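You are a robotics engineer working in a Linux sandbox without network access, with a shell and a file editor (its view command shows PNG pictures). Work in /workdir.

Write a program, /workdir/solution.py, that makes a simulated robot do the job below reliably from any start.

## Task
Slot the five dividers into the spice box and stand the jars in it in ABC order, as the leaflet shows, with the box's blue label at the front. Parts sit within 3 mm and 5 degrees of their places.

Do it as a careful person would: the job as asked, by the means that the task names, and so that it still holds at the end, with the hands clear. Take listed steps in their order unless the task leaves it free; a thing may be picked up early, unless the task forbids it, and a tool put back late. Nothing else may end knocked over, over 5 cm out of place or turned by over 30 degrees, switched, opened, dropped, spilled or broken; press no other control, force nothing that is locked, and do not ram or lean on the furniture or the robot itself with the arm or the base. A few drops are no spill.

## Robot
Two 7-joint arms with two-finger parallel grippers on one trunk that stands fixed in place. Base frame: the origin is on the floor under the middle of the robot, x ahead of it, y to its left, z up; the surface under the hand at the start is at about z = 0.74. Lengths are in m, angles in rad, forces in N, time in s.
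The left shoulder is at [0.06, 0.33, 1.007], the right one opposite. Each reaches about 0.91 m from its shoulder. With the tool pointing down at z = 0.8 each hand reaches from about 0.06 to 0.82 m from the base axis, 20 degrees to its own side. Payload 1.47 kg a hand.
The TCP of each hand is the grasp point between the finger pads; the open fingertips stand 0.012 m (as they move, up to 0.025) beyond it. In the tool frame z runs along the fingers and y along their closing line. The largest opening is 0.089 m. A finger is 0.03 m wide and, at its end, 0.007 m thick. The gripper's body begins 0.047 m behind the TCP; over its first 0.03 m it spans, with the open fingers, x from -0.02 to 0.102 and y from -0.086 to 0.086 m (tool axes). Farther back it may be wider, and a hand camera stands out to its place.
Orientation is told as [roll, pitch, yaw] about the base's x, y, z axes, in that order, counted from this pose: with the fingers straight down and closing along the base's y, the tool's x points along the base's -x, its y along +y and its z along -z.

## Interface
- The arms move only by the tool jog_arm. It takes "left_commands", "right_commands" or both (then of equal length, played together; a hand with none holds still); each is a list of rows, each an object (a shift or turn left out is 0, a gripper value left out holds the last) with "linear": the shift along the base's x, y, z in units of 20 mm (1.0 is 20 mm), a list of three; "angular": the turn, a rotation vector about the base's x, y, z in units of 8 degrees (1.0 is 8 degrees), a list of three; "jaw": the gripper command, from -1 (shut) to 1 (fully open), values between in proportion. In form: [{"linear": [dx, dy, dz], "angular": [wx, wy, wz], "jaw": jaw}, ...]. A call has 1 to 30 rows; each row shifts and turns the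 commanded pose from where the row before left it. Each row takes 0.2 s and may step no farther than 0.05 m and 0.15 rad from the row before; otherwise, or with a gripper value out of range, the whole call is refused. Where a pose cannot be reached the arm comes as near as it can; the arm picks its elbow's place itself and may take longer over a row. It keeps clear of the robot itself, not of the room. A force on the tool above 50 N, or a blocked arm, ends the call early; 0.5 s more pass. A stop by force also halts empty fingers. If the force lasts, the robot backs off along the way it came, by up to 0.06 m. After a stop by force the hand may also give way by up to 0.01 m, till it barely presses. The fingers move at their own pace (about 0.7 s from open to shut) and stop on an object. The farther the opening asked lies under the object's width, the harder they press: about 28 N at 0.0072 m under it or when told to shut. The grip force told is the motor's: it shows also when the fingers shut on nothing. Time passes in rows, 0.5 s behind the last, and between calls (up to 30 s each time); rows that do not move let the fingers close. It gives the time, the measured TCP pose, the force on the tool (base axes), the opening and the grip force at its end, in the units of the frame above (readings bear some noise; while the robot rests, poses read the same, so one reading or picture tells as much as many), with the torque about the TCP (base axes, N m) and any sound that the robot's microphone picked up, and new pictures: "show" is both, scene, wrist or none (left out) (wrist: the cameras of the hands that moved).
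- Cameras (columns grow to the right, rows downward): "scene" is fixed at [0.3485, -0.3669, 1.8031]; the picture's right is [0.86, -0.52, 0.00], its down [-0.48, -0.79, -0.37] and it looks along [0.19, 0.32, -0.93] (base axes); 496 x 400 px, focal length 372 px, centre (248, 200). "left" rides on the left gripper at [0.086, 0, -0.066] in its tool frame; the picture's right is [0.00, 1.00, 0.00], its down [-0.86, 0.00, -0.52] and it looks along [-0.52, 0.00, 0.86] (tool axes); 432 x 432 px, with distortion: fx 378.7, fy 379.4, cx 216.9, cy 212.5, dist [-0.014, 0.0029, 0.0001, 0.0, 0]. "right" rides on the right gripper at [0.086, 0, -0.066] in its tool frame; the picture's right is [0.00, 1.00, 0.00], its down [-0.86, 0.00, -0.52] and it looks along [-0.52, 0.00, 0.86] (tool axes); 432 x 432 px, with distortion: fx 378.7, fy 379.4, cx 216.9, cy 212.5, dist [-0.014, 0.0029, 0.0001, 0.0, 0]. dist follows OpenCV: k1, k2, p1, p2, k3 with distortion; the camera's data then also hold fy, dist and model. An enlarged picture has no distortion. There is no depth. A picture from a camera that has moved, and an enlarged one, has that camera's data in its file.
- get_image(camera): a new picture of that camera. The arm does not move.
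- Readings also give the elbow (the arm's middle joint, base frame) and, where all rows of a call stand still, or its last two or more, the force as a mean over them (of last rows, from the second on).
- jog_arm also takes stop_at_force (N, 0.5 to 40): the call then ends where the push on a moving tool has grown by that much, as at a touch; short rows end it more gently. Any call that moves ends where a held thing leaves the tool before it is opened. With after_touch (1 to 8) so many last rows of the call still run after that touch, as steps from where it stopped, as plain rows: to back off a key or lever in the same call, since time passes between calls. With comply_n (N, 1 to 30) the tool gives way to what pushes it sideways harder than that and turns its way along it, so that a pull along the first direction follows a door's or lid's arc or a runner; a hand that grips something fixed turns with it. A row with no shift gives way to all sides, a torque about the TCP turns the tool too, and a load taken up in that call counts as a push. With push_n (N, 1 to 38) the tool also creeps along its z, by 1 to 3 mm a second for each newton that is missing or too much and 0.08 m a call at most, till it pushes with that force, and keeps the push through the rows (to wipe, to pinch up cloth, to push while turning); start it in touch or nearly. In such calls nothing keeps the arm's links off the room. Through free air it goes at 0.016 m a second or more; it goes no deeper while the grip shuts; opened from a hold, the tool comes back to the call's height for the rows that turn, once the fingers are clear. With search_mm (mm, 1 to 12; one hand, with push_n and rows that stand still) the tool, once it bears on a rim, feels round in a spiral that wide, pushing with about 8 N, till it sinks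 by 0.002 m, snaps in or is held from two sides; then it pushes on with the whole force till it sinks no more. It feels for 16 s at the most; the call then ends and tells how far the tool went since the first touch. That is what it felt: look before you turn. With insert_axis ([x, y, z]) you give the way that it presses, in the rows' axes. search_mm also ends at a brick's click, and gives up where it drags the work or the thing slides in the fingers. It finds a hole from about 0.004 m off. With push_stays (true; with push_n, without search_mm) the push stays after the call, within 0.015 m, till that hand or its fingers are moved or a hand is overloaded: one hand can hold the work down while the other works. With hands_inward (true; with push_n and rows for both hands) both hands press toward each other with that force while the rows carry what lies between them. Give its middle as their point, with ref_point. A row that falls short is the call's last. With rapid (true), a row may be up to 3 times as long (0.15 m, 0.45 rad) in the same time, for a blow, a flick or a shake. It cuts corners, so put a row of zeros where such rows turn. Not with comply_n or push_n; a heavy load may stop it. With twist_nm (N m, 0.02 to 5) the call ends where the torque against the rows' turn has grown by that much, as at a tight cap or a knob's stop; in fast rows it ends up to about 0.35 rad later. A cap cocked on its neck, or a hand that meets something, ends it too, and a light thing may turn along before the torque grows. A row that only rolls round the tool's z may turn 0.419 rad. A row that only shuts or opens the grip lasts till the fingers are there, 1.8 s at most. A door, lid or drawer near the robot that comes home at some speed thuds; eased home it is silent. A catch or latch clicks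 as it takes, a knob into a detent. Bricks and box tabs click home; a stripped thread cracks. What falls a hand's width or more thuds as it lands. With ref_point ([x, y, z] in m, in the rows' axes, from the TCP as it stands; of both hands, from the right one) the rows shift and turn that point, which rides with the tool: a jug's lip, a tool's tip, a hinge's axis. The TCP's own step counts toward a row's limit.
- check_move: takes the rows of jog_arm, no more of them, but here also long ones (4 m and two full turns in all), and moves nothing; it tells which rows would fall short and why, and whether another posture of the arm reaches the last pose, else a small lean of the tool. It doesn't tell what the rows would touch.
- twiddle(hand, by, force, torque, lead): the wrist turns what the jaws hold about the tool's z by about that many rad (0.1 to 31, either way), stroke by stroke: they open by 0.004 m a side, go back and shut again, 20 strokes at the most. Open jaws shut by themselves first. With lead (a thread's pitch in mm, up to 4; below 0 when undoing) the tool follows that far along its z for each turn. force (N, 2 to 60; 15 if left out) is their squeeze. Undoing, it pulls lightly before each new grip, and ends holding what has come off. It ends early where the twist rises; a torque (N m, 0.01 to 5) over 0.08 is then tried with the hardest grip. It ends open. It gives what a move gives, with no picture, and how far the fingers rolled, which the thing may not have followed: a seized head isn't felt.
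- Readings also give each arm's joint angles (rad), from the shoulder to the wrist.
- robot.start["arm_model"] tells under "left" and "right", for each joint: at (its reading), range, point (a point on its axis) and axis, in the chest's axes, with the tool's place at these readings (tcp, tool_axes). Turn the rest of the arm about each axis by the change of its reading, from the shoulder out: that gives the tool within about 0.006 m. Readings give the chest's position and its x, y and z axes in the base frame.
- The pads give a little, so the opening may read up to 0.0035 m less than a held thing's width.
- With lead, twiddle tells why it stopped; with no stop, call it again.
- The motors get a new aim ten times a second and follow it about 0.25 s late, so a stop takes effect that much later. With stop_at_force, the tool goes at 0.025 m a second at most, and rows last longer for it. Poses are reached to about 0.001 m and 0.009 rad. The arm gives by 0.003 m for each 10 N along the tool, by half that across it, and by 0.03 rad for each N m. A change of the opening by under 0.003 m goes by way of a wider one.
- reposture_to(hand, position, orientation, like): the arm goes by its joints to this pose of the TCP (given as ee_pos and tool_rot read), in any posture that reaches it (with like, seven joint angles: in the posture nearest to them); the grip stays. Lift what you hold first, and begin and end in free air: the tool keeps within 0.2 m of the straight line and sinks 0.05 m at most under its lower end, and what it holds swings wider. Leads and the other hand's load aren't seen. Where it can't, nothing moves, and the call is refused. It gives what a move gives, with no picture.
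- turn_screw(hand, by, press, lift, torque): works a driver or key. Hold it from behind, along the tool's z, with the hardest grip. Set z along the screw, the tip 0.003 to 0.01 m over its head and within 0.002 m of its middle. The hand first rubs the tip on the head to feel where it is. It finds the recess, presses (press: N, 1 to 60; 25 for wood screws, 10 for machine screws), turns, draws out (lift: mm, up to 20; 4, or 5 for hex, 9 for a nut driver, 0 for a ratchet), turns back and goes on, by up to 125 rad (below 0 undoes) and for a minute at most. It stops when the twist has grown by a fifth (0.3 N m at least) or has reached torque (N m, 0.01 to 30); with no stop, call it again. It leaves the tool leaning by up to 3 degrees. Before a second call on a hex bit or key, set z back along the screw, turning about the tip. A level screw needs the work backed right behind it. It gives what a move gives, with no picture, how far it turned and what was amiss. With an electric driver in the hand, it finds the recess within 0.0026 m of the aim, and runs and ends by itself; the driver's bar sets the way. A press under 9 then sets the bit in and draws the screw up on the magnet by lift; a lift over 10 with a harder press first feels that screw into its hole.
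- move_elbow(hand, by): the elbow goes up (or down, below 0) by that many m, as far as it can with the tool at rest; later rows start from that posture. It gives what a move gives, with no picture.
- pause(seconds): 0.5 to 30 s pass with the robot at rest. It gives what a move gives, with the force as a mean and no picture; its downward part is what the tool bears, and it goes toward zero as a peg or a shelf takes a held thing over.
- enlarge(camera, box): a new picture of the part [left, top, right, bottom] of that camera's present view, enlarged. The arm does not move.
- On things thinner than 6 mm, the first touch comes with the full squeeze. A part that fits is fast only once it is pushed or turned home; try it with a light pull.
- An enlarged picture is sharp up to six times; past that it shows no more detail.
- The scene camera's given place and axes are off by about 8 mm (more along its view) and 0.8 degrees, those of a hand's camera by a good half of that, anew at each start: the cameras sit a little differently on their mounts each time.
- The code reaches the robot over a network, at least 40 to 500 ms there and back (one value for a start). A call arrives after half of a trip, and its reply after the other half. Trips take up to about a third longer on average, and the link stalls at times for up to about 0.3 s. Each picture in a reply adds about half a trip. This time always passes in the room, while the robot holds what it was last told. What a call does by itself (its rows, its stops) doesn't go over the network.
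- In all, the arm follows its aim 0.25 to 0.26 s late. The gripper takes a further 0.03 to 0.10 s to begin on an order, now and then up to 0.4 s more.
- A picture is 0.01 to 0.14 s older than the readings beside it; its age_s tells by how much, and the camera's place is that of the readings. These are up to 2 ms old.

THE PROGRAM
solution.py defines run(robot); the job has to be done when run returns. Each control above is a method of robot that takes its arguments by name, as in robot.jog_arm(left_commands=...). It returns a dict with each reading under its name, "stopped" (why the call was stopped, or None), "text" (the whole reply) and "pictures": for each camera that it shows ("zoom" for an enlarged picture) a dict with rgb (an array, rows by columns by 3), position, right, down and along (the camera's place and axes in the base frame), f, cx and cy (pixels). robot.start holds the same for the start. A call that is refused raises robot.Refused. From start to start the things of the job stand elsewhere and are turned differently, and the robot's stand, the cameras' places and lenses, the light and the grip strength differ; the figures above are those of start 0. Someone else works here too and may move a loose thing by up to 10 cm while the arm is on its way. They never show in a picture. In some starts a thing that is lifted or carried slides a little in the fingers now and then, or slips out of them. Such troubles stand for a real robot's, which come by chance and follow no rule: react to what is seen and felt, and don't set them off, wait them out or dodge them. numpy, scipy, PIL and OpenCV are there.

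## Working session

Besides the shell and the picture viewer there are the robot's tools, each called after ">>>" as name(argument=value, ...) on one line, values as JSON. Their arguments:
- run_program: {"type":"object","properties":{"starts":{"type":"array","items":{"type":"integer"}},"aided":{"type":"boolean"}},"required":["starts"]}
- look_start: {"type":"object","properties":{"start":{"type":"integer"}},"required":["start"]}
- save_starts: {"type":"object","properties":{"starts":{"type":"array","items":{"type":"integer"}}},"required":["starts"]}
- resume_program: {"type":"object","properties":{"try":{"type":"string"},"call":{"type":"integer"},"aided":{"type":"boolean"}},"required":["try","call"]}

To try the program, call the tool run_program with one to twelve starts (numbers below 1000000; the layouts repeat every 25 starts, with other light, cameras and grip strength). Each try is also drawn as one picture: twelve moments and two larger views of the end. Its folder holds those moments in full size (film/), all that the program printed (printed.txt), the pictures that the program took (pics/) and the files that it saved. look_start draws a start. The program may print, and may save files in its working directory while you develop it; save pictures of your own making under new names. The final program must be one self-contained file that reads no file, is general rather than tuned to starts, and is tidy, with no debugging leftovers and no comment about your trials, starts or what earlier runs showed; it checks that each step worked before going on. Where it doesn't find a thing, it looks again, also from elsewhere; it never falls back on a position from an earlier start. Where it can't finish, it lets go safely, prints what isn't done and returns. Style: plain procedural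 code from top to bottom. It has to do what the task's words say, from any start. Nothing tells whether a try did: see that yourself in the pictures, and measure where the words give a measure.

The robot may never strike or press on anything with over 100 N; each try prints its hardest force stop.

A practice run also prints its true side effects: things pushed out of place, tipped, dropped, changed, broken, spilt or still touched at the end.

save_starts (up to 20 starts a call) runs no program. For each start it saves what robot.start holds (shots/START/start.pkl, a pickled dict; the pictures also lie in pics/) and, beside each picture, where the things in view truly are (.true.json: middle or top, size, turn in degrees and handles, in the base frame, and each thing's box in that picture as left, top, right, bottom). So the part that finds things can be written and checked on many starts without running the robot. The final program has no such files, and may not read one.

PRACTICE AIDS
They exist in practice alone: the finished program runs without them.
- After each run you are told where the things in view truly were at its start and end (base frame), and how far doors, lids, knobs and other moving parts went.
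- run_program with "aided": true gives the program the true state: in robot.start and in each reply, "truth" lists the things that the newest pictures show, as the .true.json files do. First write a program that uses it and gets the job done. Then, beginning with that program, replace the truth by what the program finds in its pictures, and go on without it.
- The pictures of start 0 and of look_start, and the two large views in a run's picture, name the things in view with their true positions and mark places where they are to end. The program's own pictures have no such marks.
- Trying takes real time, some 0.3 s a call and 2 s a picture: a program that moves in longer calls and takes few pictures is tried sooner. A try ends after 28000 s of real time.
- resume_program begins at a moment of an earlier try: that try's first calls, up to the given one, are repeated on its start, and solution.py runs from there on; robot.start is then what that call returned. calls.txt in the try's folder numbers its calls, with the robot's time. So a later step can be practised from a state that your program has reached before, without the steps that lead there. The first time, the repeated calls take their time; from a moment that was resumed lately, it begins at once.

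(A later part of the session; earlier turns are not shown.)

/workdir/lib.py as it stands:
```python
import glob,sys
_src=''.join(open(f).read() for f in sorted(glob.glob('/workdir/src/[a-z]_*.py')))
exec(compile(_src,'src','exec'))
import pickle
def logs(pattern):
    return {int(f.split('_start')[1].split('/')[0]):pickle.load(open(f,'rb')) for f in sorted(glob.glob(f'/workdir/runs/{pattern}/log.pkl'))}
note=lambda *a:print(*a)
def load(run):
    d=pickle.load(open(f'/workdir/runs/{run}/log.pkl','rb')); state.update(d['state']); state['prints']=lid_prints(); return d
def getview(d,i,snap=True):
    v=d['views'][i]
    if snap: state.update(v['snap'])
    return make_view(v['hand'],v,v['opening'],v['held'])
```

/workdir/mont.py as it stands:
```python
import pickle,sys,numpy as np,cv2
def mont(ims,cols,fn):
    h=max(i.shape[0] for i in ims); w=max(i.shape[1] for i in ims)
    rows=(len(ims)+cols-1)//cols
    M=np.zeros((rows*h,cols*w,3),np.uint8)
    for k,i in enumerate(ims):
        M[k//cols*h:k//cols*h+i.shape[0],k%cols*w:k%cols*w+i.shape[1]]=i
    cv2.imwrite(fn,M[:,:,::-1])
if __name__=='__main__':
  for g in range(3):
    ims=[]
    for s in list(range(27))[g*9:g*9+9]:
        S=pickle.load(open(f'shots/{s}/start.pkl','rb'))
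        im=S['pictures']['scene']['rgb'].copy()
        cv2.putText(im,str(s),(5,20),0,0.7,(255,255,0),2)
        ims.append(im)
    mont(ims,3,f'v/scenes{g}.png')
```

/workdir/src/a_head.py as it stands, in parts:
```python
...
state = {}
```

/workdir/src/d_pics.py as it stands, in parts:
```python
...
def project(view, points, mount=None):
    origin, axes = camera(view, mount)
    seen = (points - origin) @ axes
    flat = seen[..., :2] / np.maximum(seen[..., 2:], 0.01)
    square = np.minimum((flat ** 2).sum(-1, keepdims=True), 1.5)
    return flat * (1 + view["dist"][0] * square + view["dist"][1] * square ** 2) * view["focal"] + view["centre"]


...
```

>>> run_program(starts=[200,201,209,210,211,218], aided=true)

```text
start 200: the program ran to its end; ended at 933 s after 449 calls; force stops 0; side effects: none; picture: runs/022_start200/film.png
truly, at the start (base frame, m): spice box middle [0.623, -0.129, 0.766], turned 153.0 degrees; long divider middle [0.605, -0.427, 0.766], turned -102.0 degrees; long divider middle [0.527, -0.411, 0.766], turned -102.0 degrees; short divider middle [0.488, -0.403, 0.766], turned -102.0 degrees; short divider middle [0.566, -0.419, 0.766], turned -102.0 degrees; short divider middle [0.644, -0.435, 0.766], turned -102.0 degrees; anise jar middle [0.639, 0.228, 0.779], turned -104.0 degrees; basil jar middle [0.808, 0.104, 0.779], turned -105.0 degrees; chilli jar middle [0.545, 0.303, 0.779], turned -87.0 degrees; dill jar middle [0.632, 0.078, 0.779], turned -93.0 degrees; fennel jar middle [0.757, 0.314, 0.779], turned -69.0 degrees; ginger jar middle [0.534, 0.057, 0.779], turned 175.0 degrees; mace jar middle [0.66, 0.309, 0.779], turned -73.0 degrees; nutmeg jar middle [0.43, 0.13, 0.779], turned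 -109.0 degrees; pepper jar middle [0.73, 0.102, 0.779], turned -79.0 degrees; salt jar middle [0.619, 0.152, 0.779], turned -121.0 degrees
truly, at the end (base frame, m): spice box middle [0.429, -0.112, 0.766], turned -91.0 degrees; long divider middle [0.4, -0.111, 0.772], turned -91.0 degrees; long divider middle [0.458, -0.112, 0.772], turned -91.0 degrees; short divider middle [0.43, -0.053, 0.772], turned 179.0 degrees; short divider middle [0.429, -0.112, 0.772], turned 179.0 degrees; short divider middle [0.428, -0.169, 0.772], turned 179.0 degrees; anise jar middle [0.487, -0.026, 0.791], turned -91.0 degrees; basil jar middle [0.655, -0.157, 0.762], turned -141.0 degrees; chilli jar middle [0.6, -0.124, 0.779], turned 135.0 degrees; dill jar middle [0.581, -0.003, 0.762], turned 109.0 degrees; fennel jar middle [0.463, 0.057, 0.762], turned -87.0 degrees; ginger jar middle [0.43, -0.082, 0.791], turned -90.0 degrees; mace jar middle [0.428, -0.142, 0.791], turned -90.0 degrees; nutmeg jar middle [0.427, -0.199, 0.791], turned -91.0 degrees; pepper jar middle [0.372, -0.023, 0.791], turned -91.0 degrees; salt jar middle [0.371, -0.083, 0.791], turned -91.0 degrees

start 201: the program ran to its end; ended at 1049 s after 527 calls; force stops 0; side effects: sp fennel broken; picture: runs/022_start201/film.png
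truly, at the start (base frame, m): spice box middle [0.62, -0.105, 0.766], turned -88.0 degrees; long divider middle [0.537, -0.399, 0.766], turned -118.0 degrees; long divider middle [0.466, -0.362, 0.766], turned -118.0 degrees; short divider middle [0.431, -0.343, 0.766], turned -118.0 degrees; short divider middle [0.502, -0.381, 0.766], turned -118.0 degrees; short divider middle [0.573, -0.418, 0.766], turned -118.0 degrees; anise jar middle [0.641, 0.243, 0.779], turned 81.0 degrees; basil jar middle [0.759, 0.152, 0.779], turned -36.0 degrees; chilli jar middle [0.481, 0.292, 0.779], turned -140.0 degrees; dill jar middle [0.644, 0.067, 0.779], turned -110.0 degrees; fennel jar middle [0.816, 0.263, 0.779], turned -60.0 degrees; ginger jar middle [0.457, 0.026, 0.779], turned -82.0 degrees; mace jar middle [0.603, 0.355, 0.779], turned -87.0 degrees; nutmeg jar middle [0.474, 0.182, 0.779], turned -65.0 degrees; pepper jar middle [0.712, 0.074, 0.779], turned -104.0 degrees; salt jar middle [0.57, 0.078, 0.779], turned -96.0 degrees
truly, at the end (base frame, m): spice box middle [0.455, -0.081, 0.766], turned -91.0 degrees; long divider middle [0.425, -0.081, 0.772], turned -91.0 degrees; long divider middle [0.484, -0.082, 0.772], turned -91.0 degrees; short divider middle [0.455, -0.023, 0.772], turned 179.0 degrees; short divider middle [0.455, -0.082, 0.772], turned 179.0 degrees; short divider middle [0.454, -0.139, 0.772], turned 179.0 degrees; anise jar middle [0.516, 0.005, 0.791], turned -90.0 degrees; basil jar middle [0.581, -0.018, 0.761], turned 17.0 degrees; chilli jar middle [0.621, 0.082, 0.762], turned 177.0 degrees; dill jar middle [0.695, 0.014, 0.762], turned -74.0 degrees; ginger jar middle [0.449, -0.058, 0.795], turned -104.0 degrees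; mace jar middle [0.606, 0.163, 0.762], turned -83.0 degrees; nutmeg jar middle [0.454, -0.169, 0.791], turned -90.0 degrees; pepper jar middle [0.452, 0.078, 0.761], turned -119.0 degrees; salt jar middle [0.495, 0.179, 0.762], turned 124.0 degrees; thyme jar middle [0.396, -0.112, 0.791], turned -92.0 degrees

start 209: the program ran to its end; ended at 1146 s after 516 calls; force stops 0; side effects: none; picture: runs/022_start209/film.png
truly, at the start (base frame, m): spice box middle [0.628, -0.165, 0.766], turned -78.0 degrees; long divider middle [0.672, -0.469, 0.766], turned -113.0 degrees; long divider middle [0.598, -0.437, 0.766], turned -113.0 degrees; short divider middle [0.561, -0.421, 0.766], turned -113.0 degrees; short divider middle [0.635, -0.453, 0.766], turned -113.0 degrees; short divider middle [0.708, -0.484, 0.766], turned -113.0 degrees; anise jar middle [0.68, 0.191, 0.779], turned -84.0 degrees; basil jar middle [0.775, 0.118, 0.779], turned -92.0 degrees; chilli jar middle [0.521, 0.216, 0.779], turned -133.0 degrees; dill jar middle [0.687, 0.027, 0.779], turned -15.0 degrees; fennel jar middle [0.852, 0.22, 0.779], turned -76.0 degrees; ginger jar middle [0.517, 0.029, 0.779], turned -78.0 degrees; mace jar middle [0.677, 0.295, 0.779], turned -91.0 degrees; nutmeg jar middle [0.525, 0.109, 0.779], turned -109.0 degrees; pepper jar middle [0.777, 0.044, 0.779], turned -97.0 degrees; salt jar middle [0.69, 0.105, 0.779], turned -108.0 degrees
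truly, at the end (base frame, m): spice box middle [0.444, -0.098, 0.766], turned -90.0 degrees; long divider middle [0.414, -0.098, 0.772], turned -90.0 degrees; long divider middle [0.473, -0.098, 0.772], turned -90.0 degrees; short divider middle [0.444, -0.041, 0.772], turned 180.0 degrees; short divider middle [0.444, -0.099, 0.772], turned 180.0 degrees; short divider middle [0.444, -0.156, 0.772], turned 180.0 degrees; anise jar middle [0.504, -0.013, 0.791], turned -92.0 degrees; basil jar middle [0.505, -0.072, 0.792], turned -88.0 degrees; chilli jar middle [0.49, 0.089, 0.761], turned -136.0 degrees; dill jar middle [0.59, -0.146, 0.762], turned -90.0 degrees; fennel jar middle [0.402, 0.057, 0.762], turned 96.0 degrees; ginger jar middle [0.438, -0.075, 0.795], turned -83.0 degrees; mace jar middle [0.442, 0.0, 0.807], turned -156.0 degrees; nutmeg jar middle [0.383, -0.066, 0.791], turned -50.0 degrees; pepper jar middle [0.387, -0.012, 0.791], turned -90.0 degrees; salt jar middle [0.45, -0.044, 0.823], turned -111.0 degrees

start 210: the program ran to its end; ended at 1116 s after 542 calls; force stops 0; side effects: none; picture: runs/022_start210/film.png
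truly, at the start (base frame, m): spice box middle [0.653, -0.074, 0.766], turned -94.0 degrees; long divider middle [0.564, -0.383, 0.766], turned -116.0 degrees; long divider middle [0.492, -0.348, 0.766], turned -116.0 degrees; short divider middle [0.456, -0.33, 0.766], turned -116.0 degrees; short divider middle [0.528, -0.365, 0.766], turned -116.0 degrees; short divider middle [0.6, -0.401, 0.766], turned -116.0 degrees; anise jar middle [0.635, 0.285, 0.779], turned -85.0 degrees; basil jar middle [0.723, 0.194, 0.779], turned -96.0 degrees; chilli jar middle [0.474, 0.321, 0.779], turned -90.0 degrees; dill jar middle [0.624, 0.1, 0.779], turned -101.0 degrees; fennel jar middle [0.849, 0.34, 0.779], turned -64.0 degrees; ginger jar middle [0.474, 0.021, 0.779], turned -125.0 degrees; mace jar middle [0.593, 0.404, 0.779], turned 171.0 degrees; nutmeg jar middle [0.549, 0.305, 0.779], turned -106.0 degrees; pepper jar middle [0.728, 0.101, 0.779], turned -122.0 degrees; salt jar middle [0.629, 0.18, 0.779], turned -102.0 degrees
truly, at the end (base frame, m): spice box middle [0.482, -0.051, 0.766], turned -91.0 degrees; long divider middle [0.453, -0.051, 0.772], turned -91.0 degrees; long divider middle [0.511, -0.052, 0.772], turned -91.0 degrees; short divider middle [0.483, 0.007, 0.772], turned 179.0 degrees; short divider middle [0.482, -0.052, 0.772], turned 179.0 degrees; short divider middle [0.481, -0.11, 0.772], turned 179.0 degrees; anise jar middle [0.542, 0.035, 0.791], turned -91.0 degrees; basil jar middle [0.757, 0.033, 0.762], turned -174.0 degrees; chilli jar middle [0.54, -0.081, 0.791], turned -91.0 degrees; dill jar middle [0.539, -0.14, 0.791], turned -91.0 degrees; fennel jar middle [0.482, 0.106, 0.761], turned -70.0 degrees; ginger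 jar middle [0.482, -0.022, 0.791], turned -90.0 degrees; mace jar middle [0.601, 0.4, 0.779], turned 174.0 degrees; nutmeg jar middle [0.482, -0.137, 0.791], turned -91.0 degrees; pepper jar middle [0.38, 0.113, 0.761], turned 49.0 degrees; salt jar middle [0.495, 0.164, 0.779], turned 163.0 degrees

start 211: the program ran to its end; ended at 1157 s after 574 calls; force stops 0; side effects: none; picture: runs/022_start211/film.png
truly, at the start (base frame, m): spice box middle [0.641, -0.044, 0.766], turned -90.0 degrees; long divider middle [0.601, -0.327, 0.766], turned -110.0 degrees; long divider middle [0.526, -0.299, 0.766], turned -110.0 degrees; short divider middle [0.489, -0.285, 0.766], turned -110.0 degrees; short divider middle [0.564, -0.313, 0.766], turned -110.0 degrees; short divider middle [0.639, -0.341, 0.766], turned -110.0 degrees; anise jar middle [0.636, 0.343, 0.779], turned -84.0 degrees; basil jar middle [0.72, 0.259, 0.779], turned -90.0 degrees; chilli jar middle [0.535, 0.41, 0.779], turned -81.0 degrees; dill jar middle [0.636, 0.167, 0.779], turned -113.0 degrees; fennel jar middle [0.796, 0.406, 0.779], turned -42.0 degrees; ginger jar middle [0.529, 0.16, 0.779], turned -93.0 degrees; mace jar middle [0.606, 0.45, 0.779], turned -90.0 degrees; nutmeg jar middle [0.556, 0.322, 0.779], turned -120.0 degrees; pepper jar middle [0.764, 0.2, 0.779], turned -94.0 degrees; salt jar middle [0.646, 0.252, 0.779], turned -122.0 degrees
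truly, at the end (base frame, m): spice box middle [0.532, -0.003, 0.766], turned -90.0 degrees; long divider middle [0.503, -0.003, 0.772], turned -90.0 degrees; long divider middle [0.56, -0.003, 0.772], turned -90.0 degrees; short divider middle [0.531, 0.055, 0.772], turned -180.0 degrees; short divider middle [0.531, -0.003, 0.772], turned -180.0 degrees; short divider middle [0.531, -0.061, 0.772], turned -180.0 degrees; anise jar middle [0.589, 0.084, 0.791], turned -90.0 degrees; basil jar middle [0.589, 0.025, 0.791], turned -90.0 degrees; chilli jar middle [0.723, 0.184, 0.761], turned 173.0 degrees; dill jar middle [0.589, -0.089, 0.791], turned -90.0 degrees; fennel jar middle [0.658, 0.158, 0.762], turned 172.0 degrees; ginger jar middle [0.528, 0.031, 0.794], turned -92.0 degrees; mace jar middle [0.531, -0.08, 0.806], turned -143.0 degrees; nutmeg jar middle [0.534, -0.02, 0.828], turned -95.0 degrees; pepper jar middle [0.769, 0.198, 0.779], turned -93.0 degrees; salt jar middle [0.464, 0.081, 0.806], turned -112.0 degrees

start 218: the program ran to its end; ended at 1172 s after 517 calls; force stops 0; side effects: none; picture: runs/022_start218/film.png
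truly, at the start (base frame, m): spice box middle [0.565, -0.071, 0.766], turned -98.0 degrees; long divider middle [0.656, -0.377, 0.766], turned -56.0 degrees; long divider middle [0.589, -0.422, 0.766], turned -56.0 degrees; short divider middle [0.623, -0.399, 0.766], turned -56.0 degrees; short divider middle [0.689, -0.354, 0.766], turned -56.0 degrees; anise jar middle [0.635, 0.277, 0.779], turned -92.0 degrees; basil jar middle [0.803, 0.204, 0.779], turned -76.0 degrees; chilli jar middle [0.437, 0.299, 0.779], turned -78.0 degrees; dill jar middle [0.627, 0.132, 0.779], turned -102.0 degrees; fennel jar middle [0.737, 0.373, 0.779], turned -85.0 degrees; ginger jar middle [0.537, 0.127, 0.779], turned -100.0 degrees; mace jar middle [0.588, 0.348, 0.779], turned -85.0 degrees; nutmeg jar middle [0.476, 0.224, 0.779], turned -41.0 degrees; pepper jar middle [0.74, 0.03, 0.779], turned 66.0 degrees; salt jar middle [0.72, 0.149, 0.779], turned -125.0 degrees; thyme jar middle [0.606, 0.21, 0.779], turned -73.0 degrees
truly, at the end (base frame, m): spice box middle [0.499, -0.038, 0.766], turned -91.0 degrees; long divider middle [0.47, -0.038, 0.772], turned 89.0 degrees; long divider middle [0.528, -0.039, 0.772], turned 89.0 degrees; short divider middle [0.5, 0.019, 0.772], turned -1.0 degrees; short divider middle [0.499, -0.038, 0.772], turned -1.0 degrees; short divider middle [0.498, -0.097, 0.772], turned -1.0 degrees; anise jar middle [0.559, 0.044, 0.791], turned -96.0 degrees; basil jar middle [0.563, -0.022, 0.806], turned -73.0 degrees; chilli jar middle [0.45, 0.295, 0.762], turned -107.0 degrees; dill jar middle [0.556, -0.127, 0.791], turned -91.0 degrees; fennel jar middle [0.5, 0.053, 0.792], turned -91.0 degrees; ginger jar middle [0.498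, -0.013, 0.792], turned -89.0 degrees; mace jar middle [0.485, 0.142, 0.762], turned -92.0 degrees; nutmeg jar middle [0.487, -0.08, 0.807], turned -42.0 degrees; pepper jar middle [0.433, 0.055, 0.806], turned -86.0 degrees; salt jar middle [0.537, 0.005, 0.831], turned -109.0 degrees
```

```bash
cd /workdir; for f in runs/022_*/notes.txt; do echo "== $f $(grep -E 'gripped|lowered' $f | sed -E 's/.*gripped.*/|/; s/.*lowered \[ *[-0-9.]+ +[-0-9.]+ +([-0-9.]+) *\].*/\1/' | tr '\n' ' ')"; grep -E 'DROP|ERR|LOST|NOT IN|MOVED|REFUSED|Not done' $f | cut -c1-120; done
```

```text
== runs/022_start200/notes.txt | 35.6 30.8 2.8 | 33.5 12.4 0. | 37.5 32.6 2. | 38.4 32.8 6.5 -0. | 34.3 6.6 0. 
[426 c180 v43] DROP upright anise [0.536 0.054 0.914] [0.572, 0.117, 0.779]
[519 c230 v54] DROP fallen basil [ 0.487 -0.083  0.914] ([0.617, -0.164, 0.762], 90, 32.0)
[552 c247 v59] DROP fallen chilli [ 0.488 -0.133  0.912] ([0.577, -0.12, 0.779], 180, 145.0)
[586 c264 v64] DROP fallen dill [ 0.499 -0.172  0.914] ([0.581, -0.003, 0.762], 90, 109.0)
[621 c281 v69] DROP fallen fennel [ 0.454 -0.003  0.915] ([0.463, 0.057, 0.762], 90, -87.0)
[669 c307 v74] DROP upright mace [0.51  0.018 0.914] [0.544, 0.083, 0.779]
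[926 c446 v107] DROP fallen turmeric [ 0.46  -0.081  0.914] []
== runs/022_start201/notes.txt | 33.9 0.4 | 38.4 37.6 31.5 5.8 -0.1 | 38. 34.6 12.4 -0.1 | 38.5 33.9 6. 0.3 | 36.2 30.1 -0.4 
[506 c221 v52] DROP upright anise [0.558 0.089 0.913] [0.563, 0.155, 0.779]
[588 c265 v63] DROP fallen basil [ 0.528 -0.03   0.914] ([0.59, -0.015, 0.762], 90, -161.0)
[621 c282 v68] DROP fallen chilli [ 0.507 -0.025  0.911] ([0.499, 0.091, 0.762], 90, 179.0)
[649 c298 v73] DROP fallen dill [ 0.556 -0.093  0.916] ([0.695, 0.014, 0.762], 90, -74.0)
[692 c325 v78] DROP fallen fennel [0.455 0.005 0.913] ([8.134, -9.202, -60.014], 111, -73.0)
[730 c344 v83] DROP fallen ginger [ 0.456 -0.052  0.914] ([0.446, -0.036, 0.813], 90, -63.0)
[765 c362 v88] DROP fallen mace [0.518 0.08  0.913] ([0.606, 0.163, 0.762], 90, -83.0)
[781 c372 v90] DROP upright nutmeg [ 0.46  -0.082  0.912] [0.457, 0.009, 0.791]
[864 c421 v101] DROP fallen pepper [0.451 0.029 0.914] ([0.461, 0.092, 0.762], 90, -120.0)
[902 c440 v106] DROP fallen salt [ 0.442 -0.019  0.914] ([0.506, 0.162, 0.762], 90, -55.0)
[918 c450 v108] DROP upright thyme [0.461 0.02  0.913] []
[1043 c524 v127] DROP fallen turmeric [ 0.434 -0.121  0.914] []
== runs/022_start209/notes.txt | 37.8 37.5 38.8 32.4 8.5 0. | 38. 37.3 38.9 32.8 9. 0. | 34.9 0.1 | 36.6 31.4 -0.1 | 38.3 31.6 1.4 
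[591 c241 v54] DROP upright basil [ 0.523 -0.046  0.914] [0.57, 0.027, 0.779]
[661 c274 v62] DROP fallen chilli [0.51  0.017 0.912] ([0.486, 0.084, 0.762], 90, -135.0)
[694 c290 v67] DROP fallen dill [ 0.504 -0.186  0.912] ([0.59, -0.146, 0.762], 90, -90.0)
[758 c321 v75] DROP fallen fennel [ 0.452 -0.003  0.913] ([0.402, 0.057, 0.762], 90, 96.0)
[779 c333 v77] DROP upright ginger [ 0.443 -0.069  0.912] [0.449, -0.009, 0.791]
[844 c365 v85] DROP fallen mace [ 0.449 -0.118  0.913] ([0.44, -0.001, 0.806], 126, -172.0)
[879 c382 v90] DROP fallen nutmeg [ 0.463 -0.129  0.911] ([0.4, -0.057, 0.809], 121, -69.0)
[1056 c472 v110] DROP fallen salt [ 0.395 -0.064  0.913] ([0.457, -0.041, 0.828], 60, -104.0)
== runs/022_start210/notes.txt | 33.7 0.1 | 36.8 32.8 1.1 | 37.6 34.6 10.7 -0.1 | 38.9 37. 31.2 15.5 -0.2 | 38.7 38.3 37.3 39.3 38.8 36.5 39.4 39.4 39.4 39.4 39.4 39.4 | 40. 35.4 30.7 3. 0. 
[445 c187 v45] NOT IN 0.0049 [ 0.4839 -0.1068  0.8358]
[611 c264 v59] DROP fallen basil [0.576 0.022 0.912] ([0.647, 0.021, 0.762], 90, -174.0)
[656 c289 v64] DROP upright dill [ 0.566 -0.056  0.913] [0.6, 0.013, 0.779]
[769 c351 v78] DROP fallen fennel [0.514 0.083 0.912] ([0.481, 0.106, 0.761], 90, -69.0)
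[971 c465 v108] DROP fallen pepper [0.451 0.046 0.913] ([0.38, 0.113, 0.761], 90, 49.0)
[1006 c482 v113] DROP fallen salt [0.465 0.021 0.912] ([0.496, 0.165, 0.779], 123, 162.0)
[1052 c508 v118] DROP upright turmeric [ 0.476 -0.064  0.913] []
== runs/022_start211/notes.txt | 33.3 -0.4 | 36.5 31.6 0.8 | 38.5 33. 7.3 -0. | 34.6 4.2 -0. | | 38.1 31.5 3.4 0.1 
[399 c170 v45] LOST divider 0.0 [0.00017574 0.00038337 0.0814    ]
[490 c211 v53] DROP upright anise [0.6   0.143 0.913] [0.608, 0.2, 0.779]
[572 c253 v64] DROP fallen chilli [0.575 0.086 0.912] ([0.609, 0.199, 0.762], 90, 159.0)
[658 c298 v75] DROP fallen fennel [0.532 0.084 0.914] ([0.571, 0.164, 0.762], 90, 2.0)
[718 c329 v83] DROP fallen mace [ 0.532 -0.023  0.912] ([0.526, 0.026, 0.869], 0, -159.0)
[769 c356 v92] DROP fallen nutmeg [ 0.532 -0.09   0.915] ([0.534, -0.02, 0.828], 19, -95.0)
[1047 c520 v132] ERR the pepper jar could not be stood in its cell
[1080 c536 v137] DROP fallen salt [0.471 0.026 0.914] ([0.463, 0.083, 0.806], 53, -112.0)
[1111 c552 v142] DROP fallen thyme [0.468 0.028 0.913] []
[1151 c571 v147] DROP fallen turmeric [0.572 0.057 0.912] []
== runs/022_start218/notes.txt | 38.2 30. 0. | 37.5 30.2 -0.2 | 33.8 2.1 | 37.7 32.6 1.3 | 37. 31.2 -0.1 
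[530 c213 v53] DROP fallen basil [ 0.557 -0.012  0.913] ([0.552, -0.022, 0.806], 52, -29.0)
[777 c341 v85] ERR the chilli jar was not found
[832 c367 v90] DROP upright fennel [0.6   0.188 0.914] [0.637, 0.241, 0.779]
[927 c411 v101] DROP fallen mace [0.529 0.072 0.912] ([0.485, 0.142, 0.762], 90, -92.0)
[968 c428 v106] DROP fallen nutmeg [ 0.496 -0.095  0.914] ([0.487, -0.08, 0.807], 54, -42.0)
[1045 c463 v114] DROP fallen pepper [0.444 0.05  0.914] ([0.433, 0.055, 0.806], 55, -86.0)
[1084 c480 v119] DROP fallen salt [ 0.45  -0.004  0.912] ([0.552, 0.019, 0.826], 67, -93.0)
[1120 c496 v124] DROP fallen thyme [ 0.444 -0.058  0.915] []
[1164 c514 v129] DROP fallen turmeric [ 0.528 -0.005  0.912] []
```

```bash
cd /workdir && grep -v settle runs/022_start218/notes.txt | awk '/DROP fallen basil/{p=1} /ERR the chilli/{print; exit} p' | cut -c1-150; cat > t13.py <<'E'
from lib import *
from mont import mont
def samples(pattern='022_*'):
    for s,d in logs(pattern).items():
        for name,a,b,T in d.get('samples',[]):
            yield s,d,name,a,b,T
if __name__=='__main__':
    ims=[]
    for s,d,name,a,b,T in samples():
        if not T or T[0]['centre'][2]<0: continue
        state.update(d['state']); v=getview(d,b-1); p=project(v,np.array([T[0]['centre']]))[0]
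        im=cv2.getRectSubPix(v['rgb'].astype(np.uint8),(170,170),(float(p[0]),float(p[1]))).copy()
        cv2.putText(im,f"{s} {name} {T[0]['tilt']}",(2,12),0,0.45,(255,255,0),1); ims.append(im)
    mont(ims,8,'v/a.png')
E
python t13.py
```

```text
[530 c213 v53] DROP fallen basil [ 0.557 -0.012  0.913] ([0.552, -0.022, 0.806], 52, -29.0)
[534 c215 v54] take chilli left [ 0.436  0.298 -1.367] -18.0 0.0 {'chilli': 0.94} [ 0.3 -0.   0.5]
[550 c223 v55] set [ 0.9  1.  82.1] [0.8, 0.1, 0.4] 0.0423
[563 c228 v56] set [ 0.4 -0.3  0.1] [0.1, 0.7, 1.2] 0.0423
[567 c231 v57] stood chilli True [ 0.6 -0. ] 0.2
[569 c233 v58] take chilli left [ 0.437  0.298 -1.362] -18.0 0.0 {'chilli': 0.94} [-0.2  0.5 -1.2]
[584 c240 v59] set [ 0.9  0.6 81.8] [0.2, 0.1, 0.9] 0.0424
[598 c246 v60] set [ 0.7  0.5 -0.1] [0.7, 0.5, -0.3] 0.0424
[602 c249 v61] stood chilli True [0.1 0.3] -0.0
[604 c251 v62] take chilli left [ 0.437  0.298 -1.364] -18.0 0.0 {'chilli': 0.95} [ 0.2 -0.2 -0.2]
[619 c258 v63] set [ 0.9  0.  84.8] [-1.2, 0.1, -0.1] 0.0421
[632 c263 v64] set [ 0.4 -0.2 -0.1] [0.0, 0.9, -0.6] 0.0421
[635 c266 v65] stood chilli True [0.  0.4] 0.3
[637 c268 v66] take chilli left [ 0.437  0.298 -1.358] -18.0 0.0 {'chilli': 0.95} [ 0.1  0.  -0.1]
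[653 c275 v67] set [-0.1 -0.4 84.8] [0.2, 0.9, -0.4] 0.0422
[669 c283 v68] set [ 0.1 -0.3  0.1] [0.3, 0.8, -0.5] 0.0422
[672 c286 v69] stood chilli True [ 0.7 -0.3] 0.4
[675 c288 v70] take chilli left [ 0.437  0.297 -1.351] -17.0 0.0 {'chilli': 0.94} [ 0.1 -0.   0.7]
[689 c294 v71] set [ 0.2 -0.4 85.7] [0.6, 0.3, -0.3] 0.0423
[703 c301 v72] set [ 0.2 -0.5 -0.1] [0.4, -0.1, -0.1] 0.0423
[707 c304 v73] stood chilli True [0.5 0.2] -0.2
[709 c306 v74] take chilli left [ 0.438  0.297 -1.353] -18.0 0.0 {'chilli': 0.94} [-0.   0.   0.9]
[725 c313 v75] set [-0.6 -2.2 77.7] [-0.4, -2.0, -1.2] 0.0425
[741 c321 v76] set [ 0.   0.  -4.4] [-1.3, -0.1, -0.9] 0.042
[745 c324 v77] stood chilli False [0. 0.] 0.0
[777 c341 v85] ERR the chilli jar was not found
```

View /workdir/v/a.png

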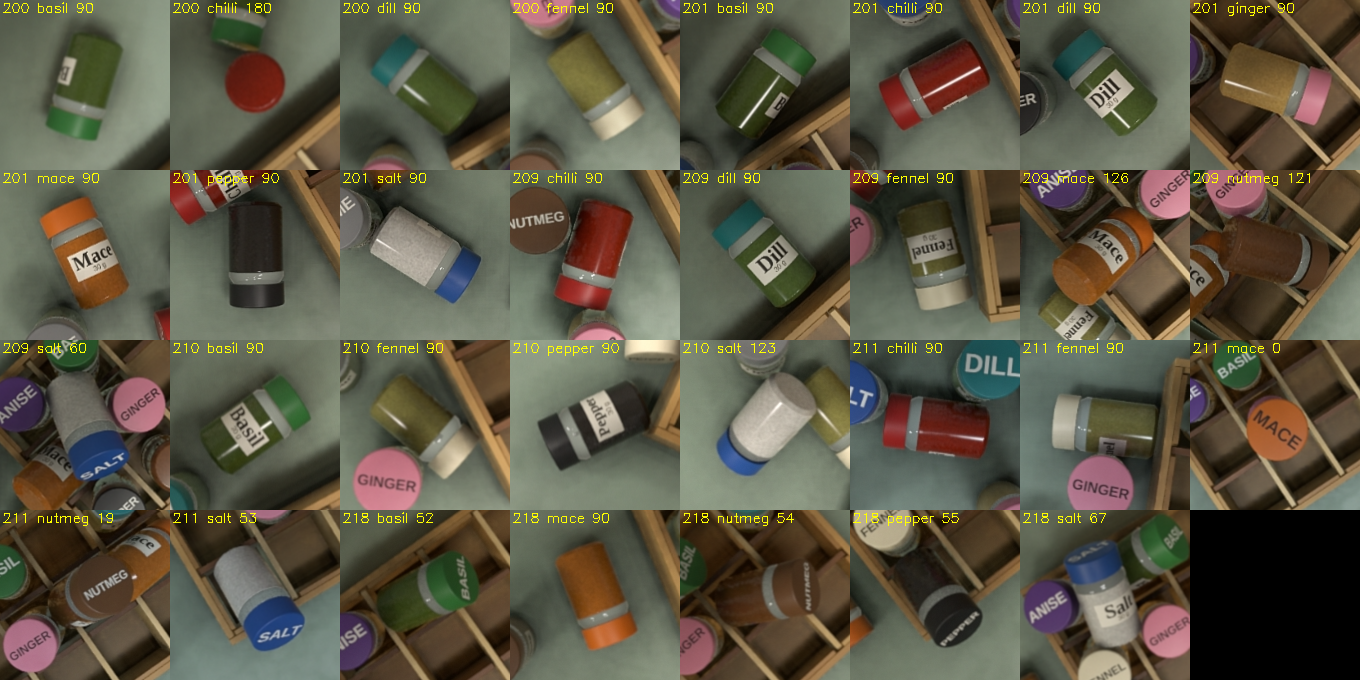

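```bash
cd /workdir && ls && wc -l src/* && cat src/a_head.py src/b_geom.py src/c_move.py
```

```text
build.py
cal0.py
cal26.npy
dv.py
e1.py
e2.py
e3.py
e4.py
e5.py
e6.py
ed.py
explib.py
lib.py
mkexp.py
mont.py
ortho_hand.py
pics
pl1.py
prep.py
runs
shots
show.py
solution.py
src
start0
t1.py
t10.py
t11.py
t12.py
t13.py
t2.py
t3.py
t4.py
t5.py
t6.py
t7.py
t8.py
t9.py
truthlib.py
v
x1.py
x2.py
   79 src/a_head.py
  120 src/b_geom.py
  141 src/c_move.py
   78 src/d_pics.py
   32 src/dbg.py
  130 src/e_find.py
  106 src/f_lids.py
  101 src/g_room.py
  169 src/h_look.py
  192 src/i_jars.py
   99 src/j_box.py
  144 src/k_div.py
   23 src/z_run.py
 1414 total
"""Slot the five dividers into the spice box and stand the jars in it in ABC order.

The hand cameras are first calibrated on the box. The box is then drawn to where the arms reach it, with its
label to the front. The parts go in in the leaflet's order; each is looked at before it is taken and after it
is placed. Lengths are in m and angles in rad, in the base frame unless said otherwise.
"""
import functools
import itertools
import math

import cv2
import numpy as np
from scipy.ndimage import binary_closing, binary_erosion, binary_opening, gaussian_filter1d
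from scipy.optimize import least_squares
from scipy.spatial.transform import Rotation

TABLE = 0.74
UP = np.array([0.0, 0.0, 1.0])

# The box's own frame: x along its length, y from the label's side to the back.
BOX_HALF = np.array([0.1235, 0.0945])
BOX_RIM = TABLE + 0.052
BOX_FLOOR = TABLE + 0.012
BOX_WALL = 0.01
BOX_FRONT_YAW = -math.pi / 2
PITCH = 0.058

DIVIDER_LENGTH = {"long": 0.233, "short": 0.175}
DIVIDER_HEIGHT = 0.040
DIVIDER_THICK = 0.005
RACKED_TOP = TABLE + 0.046
SEAT_RISE = BOX_RIM - RACKED_TOP

RACK_PITCH = 0.04
RACK_ORDER = ("short", "long", "short", "long", "short")
GROOVES = [("long", (0.0, PITCH / 2, 0.0)), ("long", (0.0, -PITCH / 2, 0.0)), ("short", (-PITCH, 0.0, math.pi / 2)),
           ("short", (0.0, 0.0, math.pi / 2)), ("short", (PITCH, 0.0, math.pi / 2))]

JAR_RADIUS = 0.0215
JAR_HEIGHT = 0.078
LID_RADIUS = 0.0211
LID_FIT = 0.56
PRINT_WIDTH = 0.0376

# The space before, the width of and the space after each letter of the lids' type, where a capital is 69 high.
LETTERS = {"A": (2, 68, 2), "B": (7, 61, 4), "C": (4, 65, 3), "D": (7, 61, 4), "E": (7, 56, 4), "F": (7, 50, 4),
           "G": (4, 67, 7), "H": (7, 58, 7), "I": (7, 14, 7), "L": (7, 51, 3), "M": (7, 69, 7), "N": (7, 58, 7),
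           "P": (7, 56, 4), "R": (7, 63, 2), "S": (3, 60, 4), "T": (1, 59, 1), "U": (6, 60, 6), "Y": (2, 63, 2)}

# In ABC order: the lid's shade against the table's, and whether its print is lighter (1) or darker (-1) than it.
JARS = {"anise": ((0.45, 0.74, -0.3), 1), "basil": ((-0.53, -0.48, -0.5), 1), "chilli": ((1.0, 0.08, -0.3), 1),
        "dill": ((-0.66, 0.12, -0.3), 1), "fennel": ((0.13, -0.01, 0.4), -1), "ginger": ((0.48, 0.25, 0.2), -1),
        "mace": ((0.68, -0.67, 0.0), -1), "nutmeg": ((0.36, -0.12, -0.2), 1), "pepper": ((0.1, 0.1, -0.8), 1),
        "salt": ((-0.3, 0.62, -0.3), 1), "thyme": ((0.09, 0.12, 0.0), 1), "turmeric": ((0.26, -1.33, 0.1), -1)}

SHOULDER = {"left": np.array([0.06, 0.33, 1.007]), "right": np.array([0.06, -0.33, 1.007])}
SIDE = {"left": 1, "right": -1}
PLAIN_POSTURE = [0.18, -0.4, 0.0, 2.1, 0.0, 0.9, 0.0]
FULL_OPENING = 0.089
CAMERA_PLACE = np.array([0.086, 0.0, -0.066])
CAMERA_SLANT = 0.543
EASY_STRETCH = 0.625
FULL_STRETCH = 0.644
WRIST_RANGE = math.radians(155)

TRAVEL_HEIGHT = 0.89
JAR_OPENING = 0.055
DIVIDER_OPENING = 0.028
DIVIDER_LIFT = 0.085

MAP_MIDDLE = np.array([0.64, 0.0, 0.0])
MAP_HALF = (0.44, 0.76)
MAP_PIXEL = 0.004
SURVEY_SPOTS = {"left": [(0.52, 0.33), (0.78, 0.33), (0.78, 0.05)], "right": [(0.52, -0.05), (0.78, -0.2), (0.58, -0.38)]}
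FAR_AWAY = [9.0] * 3 + [0.0] * 4

state = {}


# ---------------------------------------------------------------- geometry

def wrap(angle):
    return (angle + math.pi) % (2 * math.pi) - math.pi


def unit(vector):
    return vector / (np.linalg.norm(vector, axis=-1, keepdims=True) + 1e-12)


def toward(angle):
    return np.array([math.cos(angle), math.sin(angle), 0.0])


def angle_of(vector):
    return math.atan2(vector[1], vector[0])


def at_height(point, z):
    return np.array([point[0], point[1], z])


def rotation(vector):
    return Rotation.from_rotvec(vector).as_matrix()


def turn_between(axes_from, axes_to):
    return Rotation.from_matrix(axes_to @ axes_from.T).as_rotvec()


def place(pose, points):
    """Points of a standing thing's own frame (z as in the base frame) in the base frame; pose is x, y, yaw."""
    return np.asarray(points, float) @ rotation(pose[2] * UP).T + [pose[0], pose[1], 0.0]


def local(pose, points):
    return (np.asarray(points, float) - [pose[0], pose[1], 0.0]) @ rotation(pose[2] * UP)


def combine(pose, inner):
    """A pose given in a standing thing's frame, in the base frame."""
    return np.r_[place(pose, at_height(inner, 0))[:2], wrap(pose[2] + inner[2])]


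def on_thing(pose, grasp, rise=0.0):
    """The tool pose for a grasp (point, axes) given in a standing thing's frame."""
    return place(pose, grasp[0]) + rise * UP, rotation(pose[2] * UP) @ grasp[1]


def shifted(tool, shift):
    return tool[0] + shift, tool[1]


def tool_axes(heading, lean=(0.0, 0.0)):
    """Tool axes with the camera's side toward heading and the fingers swung from straight down toward lean."""
    return rotation([lean[1], -lean[0], 0.0]) @ rotation(heading * UP) @ np.diag([1.0, -1.0, -1.0])


def heading_and_lean(axes):
    lean = unit(axes[:2, 2]) * math.acos(np.clip(-axes[2, 2], -1, 1))
    return angle_of(rotation([-lean[1], lean[0], 0.0]) @ axes[:, 0]), lean


def bearing(hand, point):
    return angle_of(point[:2] - SHOULDER[hand][:2])


def wrist_angle(hand, point, axes):
    """How far the last joint is from the middle of its range, roughly."""
    return wrap(heading_and_lean(axes)[0] - bearing(hand, point))


def wrist_span(hand, point, axes):
    """The vector from the shoulder to the wrist for a tool pose; the straight arm has 0.649."""
    span = point - 0.2468 * axes[:, 2] - SHOULDER[hand]
    return span - 0.076 * unit(span - (span @ axes[:, 2]) * axes[:, 2])


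def wrist_bend(hand, point, axes):
    """How far the tool is bent down from the forearm, roughly; near zero the wrist flips over."""
    span = wrist_span(hand, point, axes)
    length = np.linalg.norm(span)
    forearm = math.acos(np.clip((length ** 2 + 0.0346) / (0.702 * length), -1, 1)) - math.asin(span[2] / length)
    return math.atan2(-axes[2, 2], axes[:2, 2] @ unit(span[:2])) - forearm - 0.22


def reaches(hand, point, axes, limit=EASY_STRETCH):
    return (0.25 < np.linalg.norm(wrist_span(hand, point, axes)) < limit and wrist_bend(hand, point, axes) > 0.12
            and abs(wrist_angle(hand, point, axes)) < WRIST_RANGE)


def fingertip(opening):
    """How far the fingertips stand beyond the TCP."""
    return float(np.interp(opening, [0.0, 0.03, 0.05, 0.07, 0.089], [0.025, 0.025, 0.023, 0.019, 0.012]))


def hand_blocks(opening):
    """The hand as blocks (low corner, high corner) in the tool frame, the fingers' parts first."""
    tip, pad = fingertip(opening), opening / 2
    knuckle = 0.054 + 0.38 * opening
    finger = [((-0.015, pad, tip - 0.042), (0.015, pad + 0.007, tip)),
              ((-0.009, pad + 0.007, tip - 0.046), (0.009, pad + 0.013, tip - 0.010)),
              ((-0.015, pad - 0.002, tip - 0.075), (0.015, pad + 0.018, tip - 0.041)),
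              ((-0.007, pad, tip - 0.075), (0.007, pad + 0.030, tip - 0.052)),
              ((-0.007, pad, tip - 0.095), (0.007, knuckle, tip - 0.062))]
    mirrored = [((low[0], -high[1], low[2]), (high[0], -low[1], high[2])) for low, high in finger]
    body = [((-0.025, -0.053, -0.085), (0.025, 0.053, -0.047)),
            ((-0.058, -0.053, -0.125), (0.040, 0.053, -0.083)),
            ((-0.040, -0.055, -0.295), (0.040, 0.055, -0.125)),
            ((0.072, -0.016, -0.100), (0.112, 0.016, -0.062)),
            ((0.040, -0.006, -0.125), (0.080, 0.006, -0.090))]
    return np.array(finger + mirrored + body)


def block_points(low, high, spacing):
    ticks = [np.linspace(a, b, int(math.ceil((b - a) / spacing)) + 1) for a, b in zip(low, high)]
    grid = np.stack(np.meshgrid(*ticks, indexing="ij"), -1).reshape(-1, 3)
    return grid[((grid == low) | (grid == high)).any(1)]


# ---------------------------------------------------------------- moving

def reading(hand, name):
    return state["reply"][hand + "_" + name]


def tool_pose(hand):
    axes = Rotation.from_euler("xyz", reading(hand, "tool_rot")).as_matrix() @ np.diag([-1.0, 1.0, -1.0])
    return np.array(reading(hand, "ee_pos")), axes


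def row(shift=(0.0, 0.0, 0.0), turn=(0.0, 0.0, 0.0)):
    return {"linear": [float(v) / 0.02 for v in shift], "angular": [math.degrees(v) / 8 for v in turn]}


def jog(hand, rows, **options):
    """Play rows on one hand; gives why it was stopped, or None."""
    for first in range(0, len(rows), 30):
        part = {hand + "_commands": rows[first:first + 30]}
        state["reply"] = state["robot"].jog_arm(**part, **options)
        if state["reply"]["stopped"]:
            state["aim"][hand] = tool_pose(hand)
            break
    return state["reply"]["stopped"]


def leg(hand, start, goal, wrist, speed):
    """Tool poses, a row apart, from start to goal; the wrist stays within its range. Gives its last angle too."""
    (heading, lean), (_, goal_lean) = heading_and_lean(start[1]), heading_and_lean(goal[1])
    swing = wrap(bearing(hand, goal[0]) - bearing(hand, start[0]))
    turn = wrist_angle(hand, *goal) - wrist + swing
    if abs(wrap(turn)) < 0.2:
        turn = wrap(turn)
    upright = np.allclose(start[1][2], goal[1][2], atol=0.06)
    if upright:
        goal_lean = rotation(-turn * UP)[:2, :2] @ goal_lean
    angle = np.linalg.norm(goal_lean - lean) + abs(turn)
    steps = max(np.linalg.norm(goal[0] - start[0]) / (0.2 * speed), angle / 0.135, 1e-6)
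    weights = np.ones(math.ceil(steps)) if steps < 2 else np.r_[0.35, 0.7, np.ones(math.ceil(steps) - 2), 0.7, 0.35]
    poses = []
    for t in np.cumsum(weights) / weights.sum():
        swung = rotation(upright * t * turn * UP)[:2, :2] @ (lean + t * (goal_lean - lean))
        poses.append((start[0] + t * (goal[0] - start[0]), tool_axes(heading + t * turn, swung)))
    return poses, wrist + turn - swing


def route(hand, goals, speed):
    start = state["aim"][hand]
    joint = reading(hand, "joint angles")[6] * SIDE[hand]
    wrist = joint + wrap(wrist_angle(hand, *start) - joint)
    poses = [start]
    for goal in goals:
        more, wrist = leg(hand, poses[-1], goal, wrist, speed)
        poses += more
    return poses


def move(hand, goals, speed=0.2, opening=None, rest=0, **options):
    """Take the tool through the goals (point, axes); gives why it was stopped, or None."""
    poses = route(hand, goals, speed)
    rows = [row(b[0] - a[0], turn_between(a[1], b[1])) for a, b in zip(poses, poses[1:])]
    rows += [row() for _ in range(rest)]
    if opening is not None:
        rows[0]["jaw"] = 2 * opening / FULL_OPENING - 1
    state["aim"][hand] = poses[-1]
    return jog(hand, rows, **options)


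def set_opening(hand, opening):
    jog(hand, [{"jaw": 2 * opening / FULL_OPENING - 1}])
    return reading(hand, "gripper_width")


def miss(hand, goal):
    """How far the tool is from a pose, with its turn counted at a divider's length."""
    point, axes = tool_pose(hand)
    return np.linalg.norm(np.r_[goal[0] - point, 0.1 * turn_between(axes, goal[1])])


def settle(hand, goal, within=0.0008, tries=4):
    """Correct the tool's pose by its readings, since the joints stick a little; gives why it was stopped."""
    for attempt in range(tries):
        note('  settle', hand, attempt, (1000 * (goal[0] - tool_pose(hand)[0])).round(1), np.degrees(turn_between(tool_pose(hand)[1], goal[1])).round(2))  #dbg
        if miss(hand, goal) < within:
            break
        state["aim"][hand] = tool_pose(hand)
        if move(hand, [goal], rest=1):
            return state["reply"]["stopped"]
    state["aim"][hand] = goal
    return None


def by_way_of(hand, goal, height):
    ends = state["aim"][hand], goal
    return [(at_height(point, height), axes) for point, axes in ends if point[2] < height - 0.002] + [goal]


def straighten(hand):
    """Bring the arm back to its plain posture, from which the elbow drifts with every move."""
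    note('  straighten', hand, reading(hand, "joint angles"))  #dbg
    robot, goal = state["robot"], (np.array([0.5, 0.25 * SIDE[hand], 1.05]), tool_axes(0.0))
    if move(hand, by_way_of(hand, goal, 0.93), rest=1):
        return state["reply"]["stopped"]
    for _ in range(2):
        try:
            state["reply"] = robot.reposture_to(hand=hand, position=goal[0].tolist(), orientation=[0.0, 0.0, math.pi],
                                                like=PLAIN_POSTURE)
            break
        except robot.Refused:
            note('  REFUSED', reading(hand, "joint angles"))  #dbg
            state["reply"] = robot.move_elbow(hand=hand, by=0.3)
    state["aim"][hand] = tool_pose(hand)
    note('  straightened', hand, reading(hand, "joint angles"))  #dbg
    return state["reply"]["stopped"]


def travel(hand, goal, height=TRAVEL_HEIGHT, speed=0.2, opening=None, within=0.006):
    """Go to a tool pose by way of a safe height; gives why the tool did not get there, or None."""
    for again in (False, True):
        if again and straighten(hand) or move(hand, by_way_of(hand, goal, height), speed, opening, rest=1):
            return state["reply"]["stopped"]
        if miss(hand, goal) < within or not settle(hand, goal, within, 2) and miss(hand, goal) < within:
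            return None
        note('  travel missed', hand, goal[0].round(3), round(miss(hand, goal), 4), reading(hand, "joint angles"))  #dbg
    return "out of reach"


def park(hand):
    goal = np.array([0.3, 0.55 * SIDE[hand], 1.05]), tool_axes(0.7 * SIDE[hand])
    if miss(hand, goal) > 0.05:
        travel(hand, goal, 0.95, within=0.05)


def use(hand):
    """Get the other arm out of this one's way, and this one into a posture with room in its joints."""
    park("right" if hand == "left" else "left")
    joints = reading(hand, "joint angles")
    if abs(joints[2]) > 1.0 or abs(joints[4]) > 1.3 or joints[5] < 0:
        straighten(hand)
```

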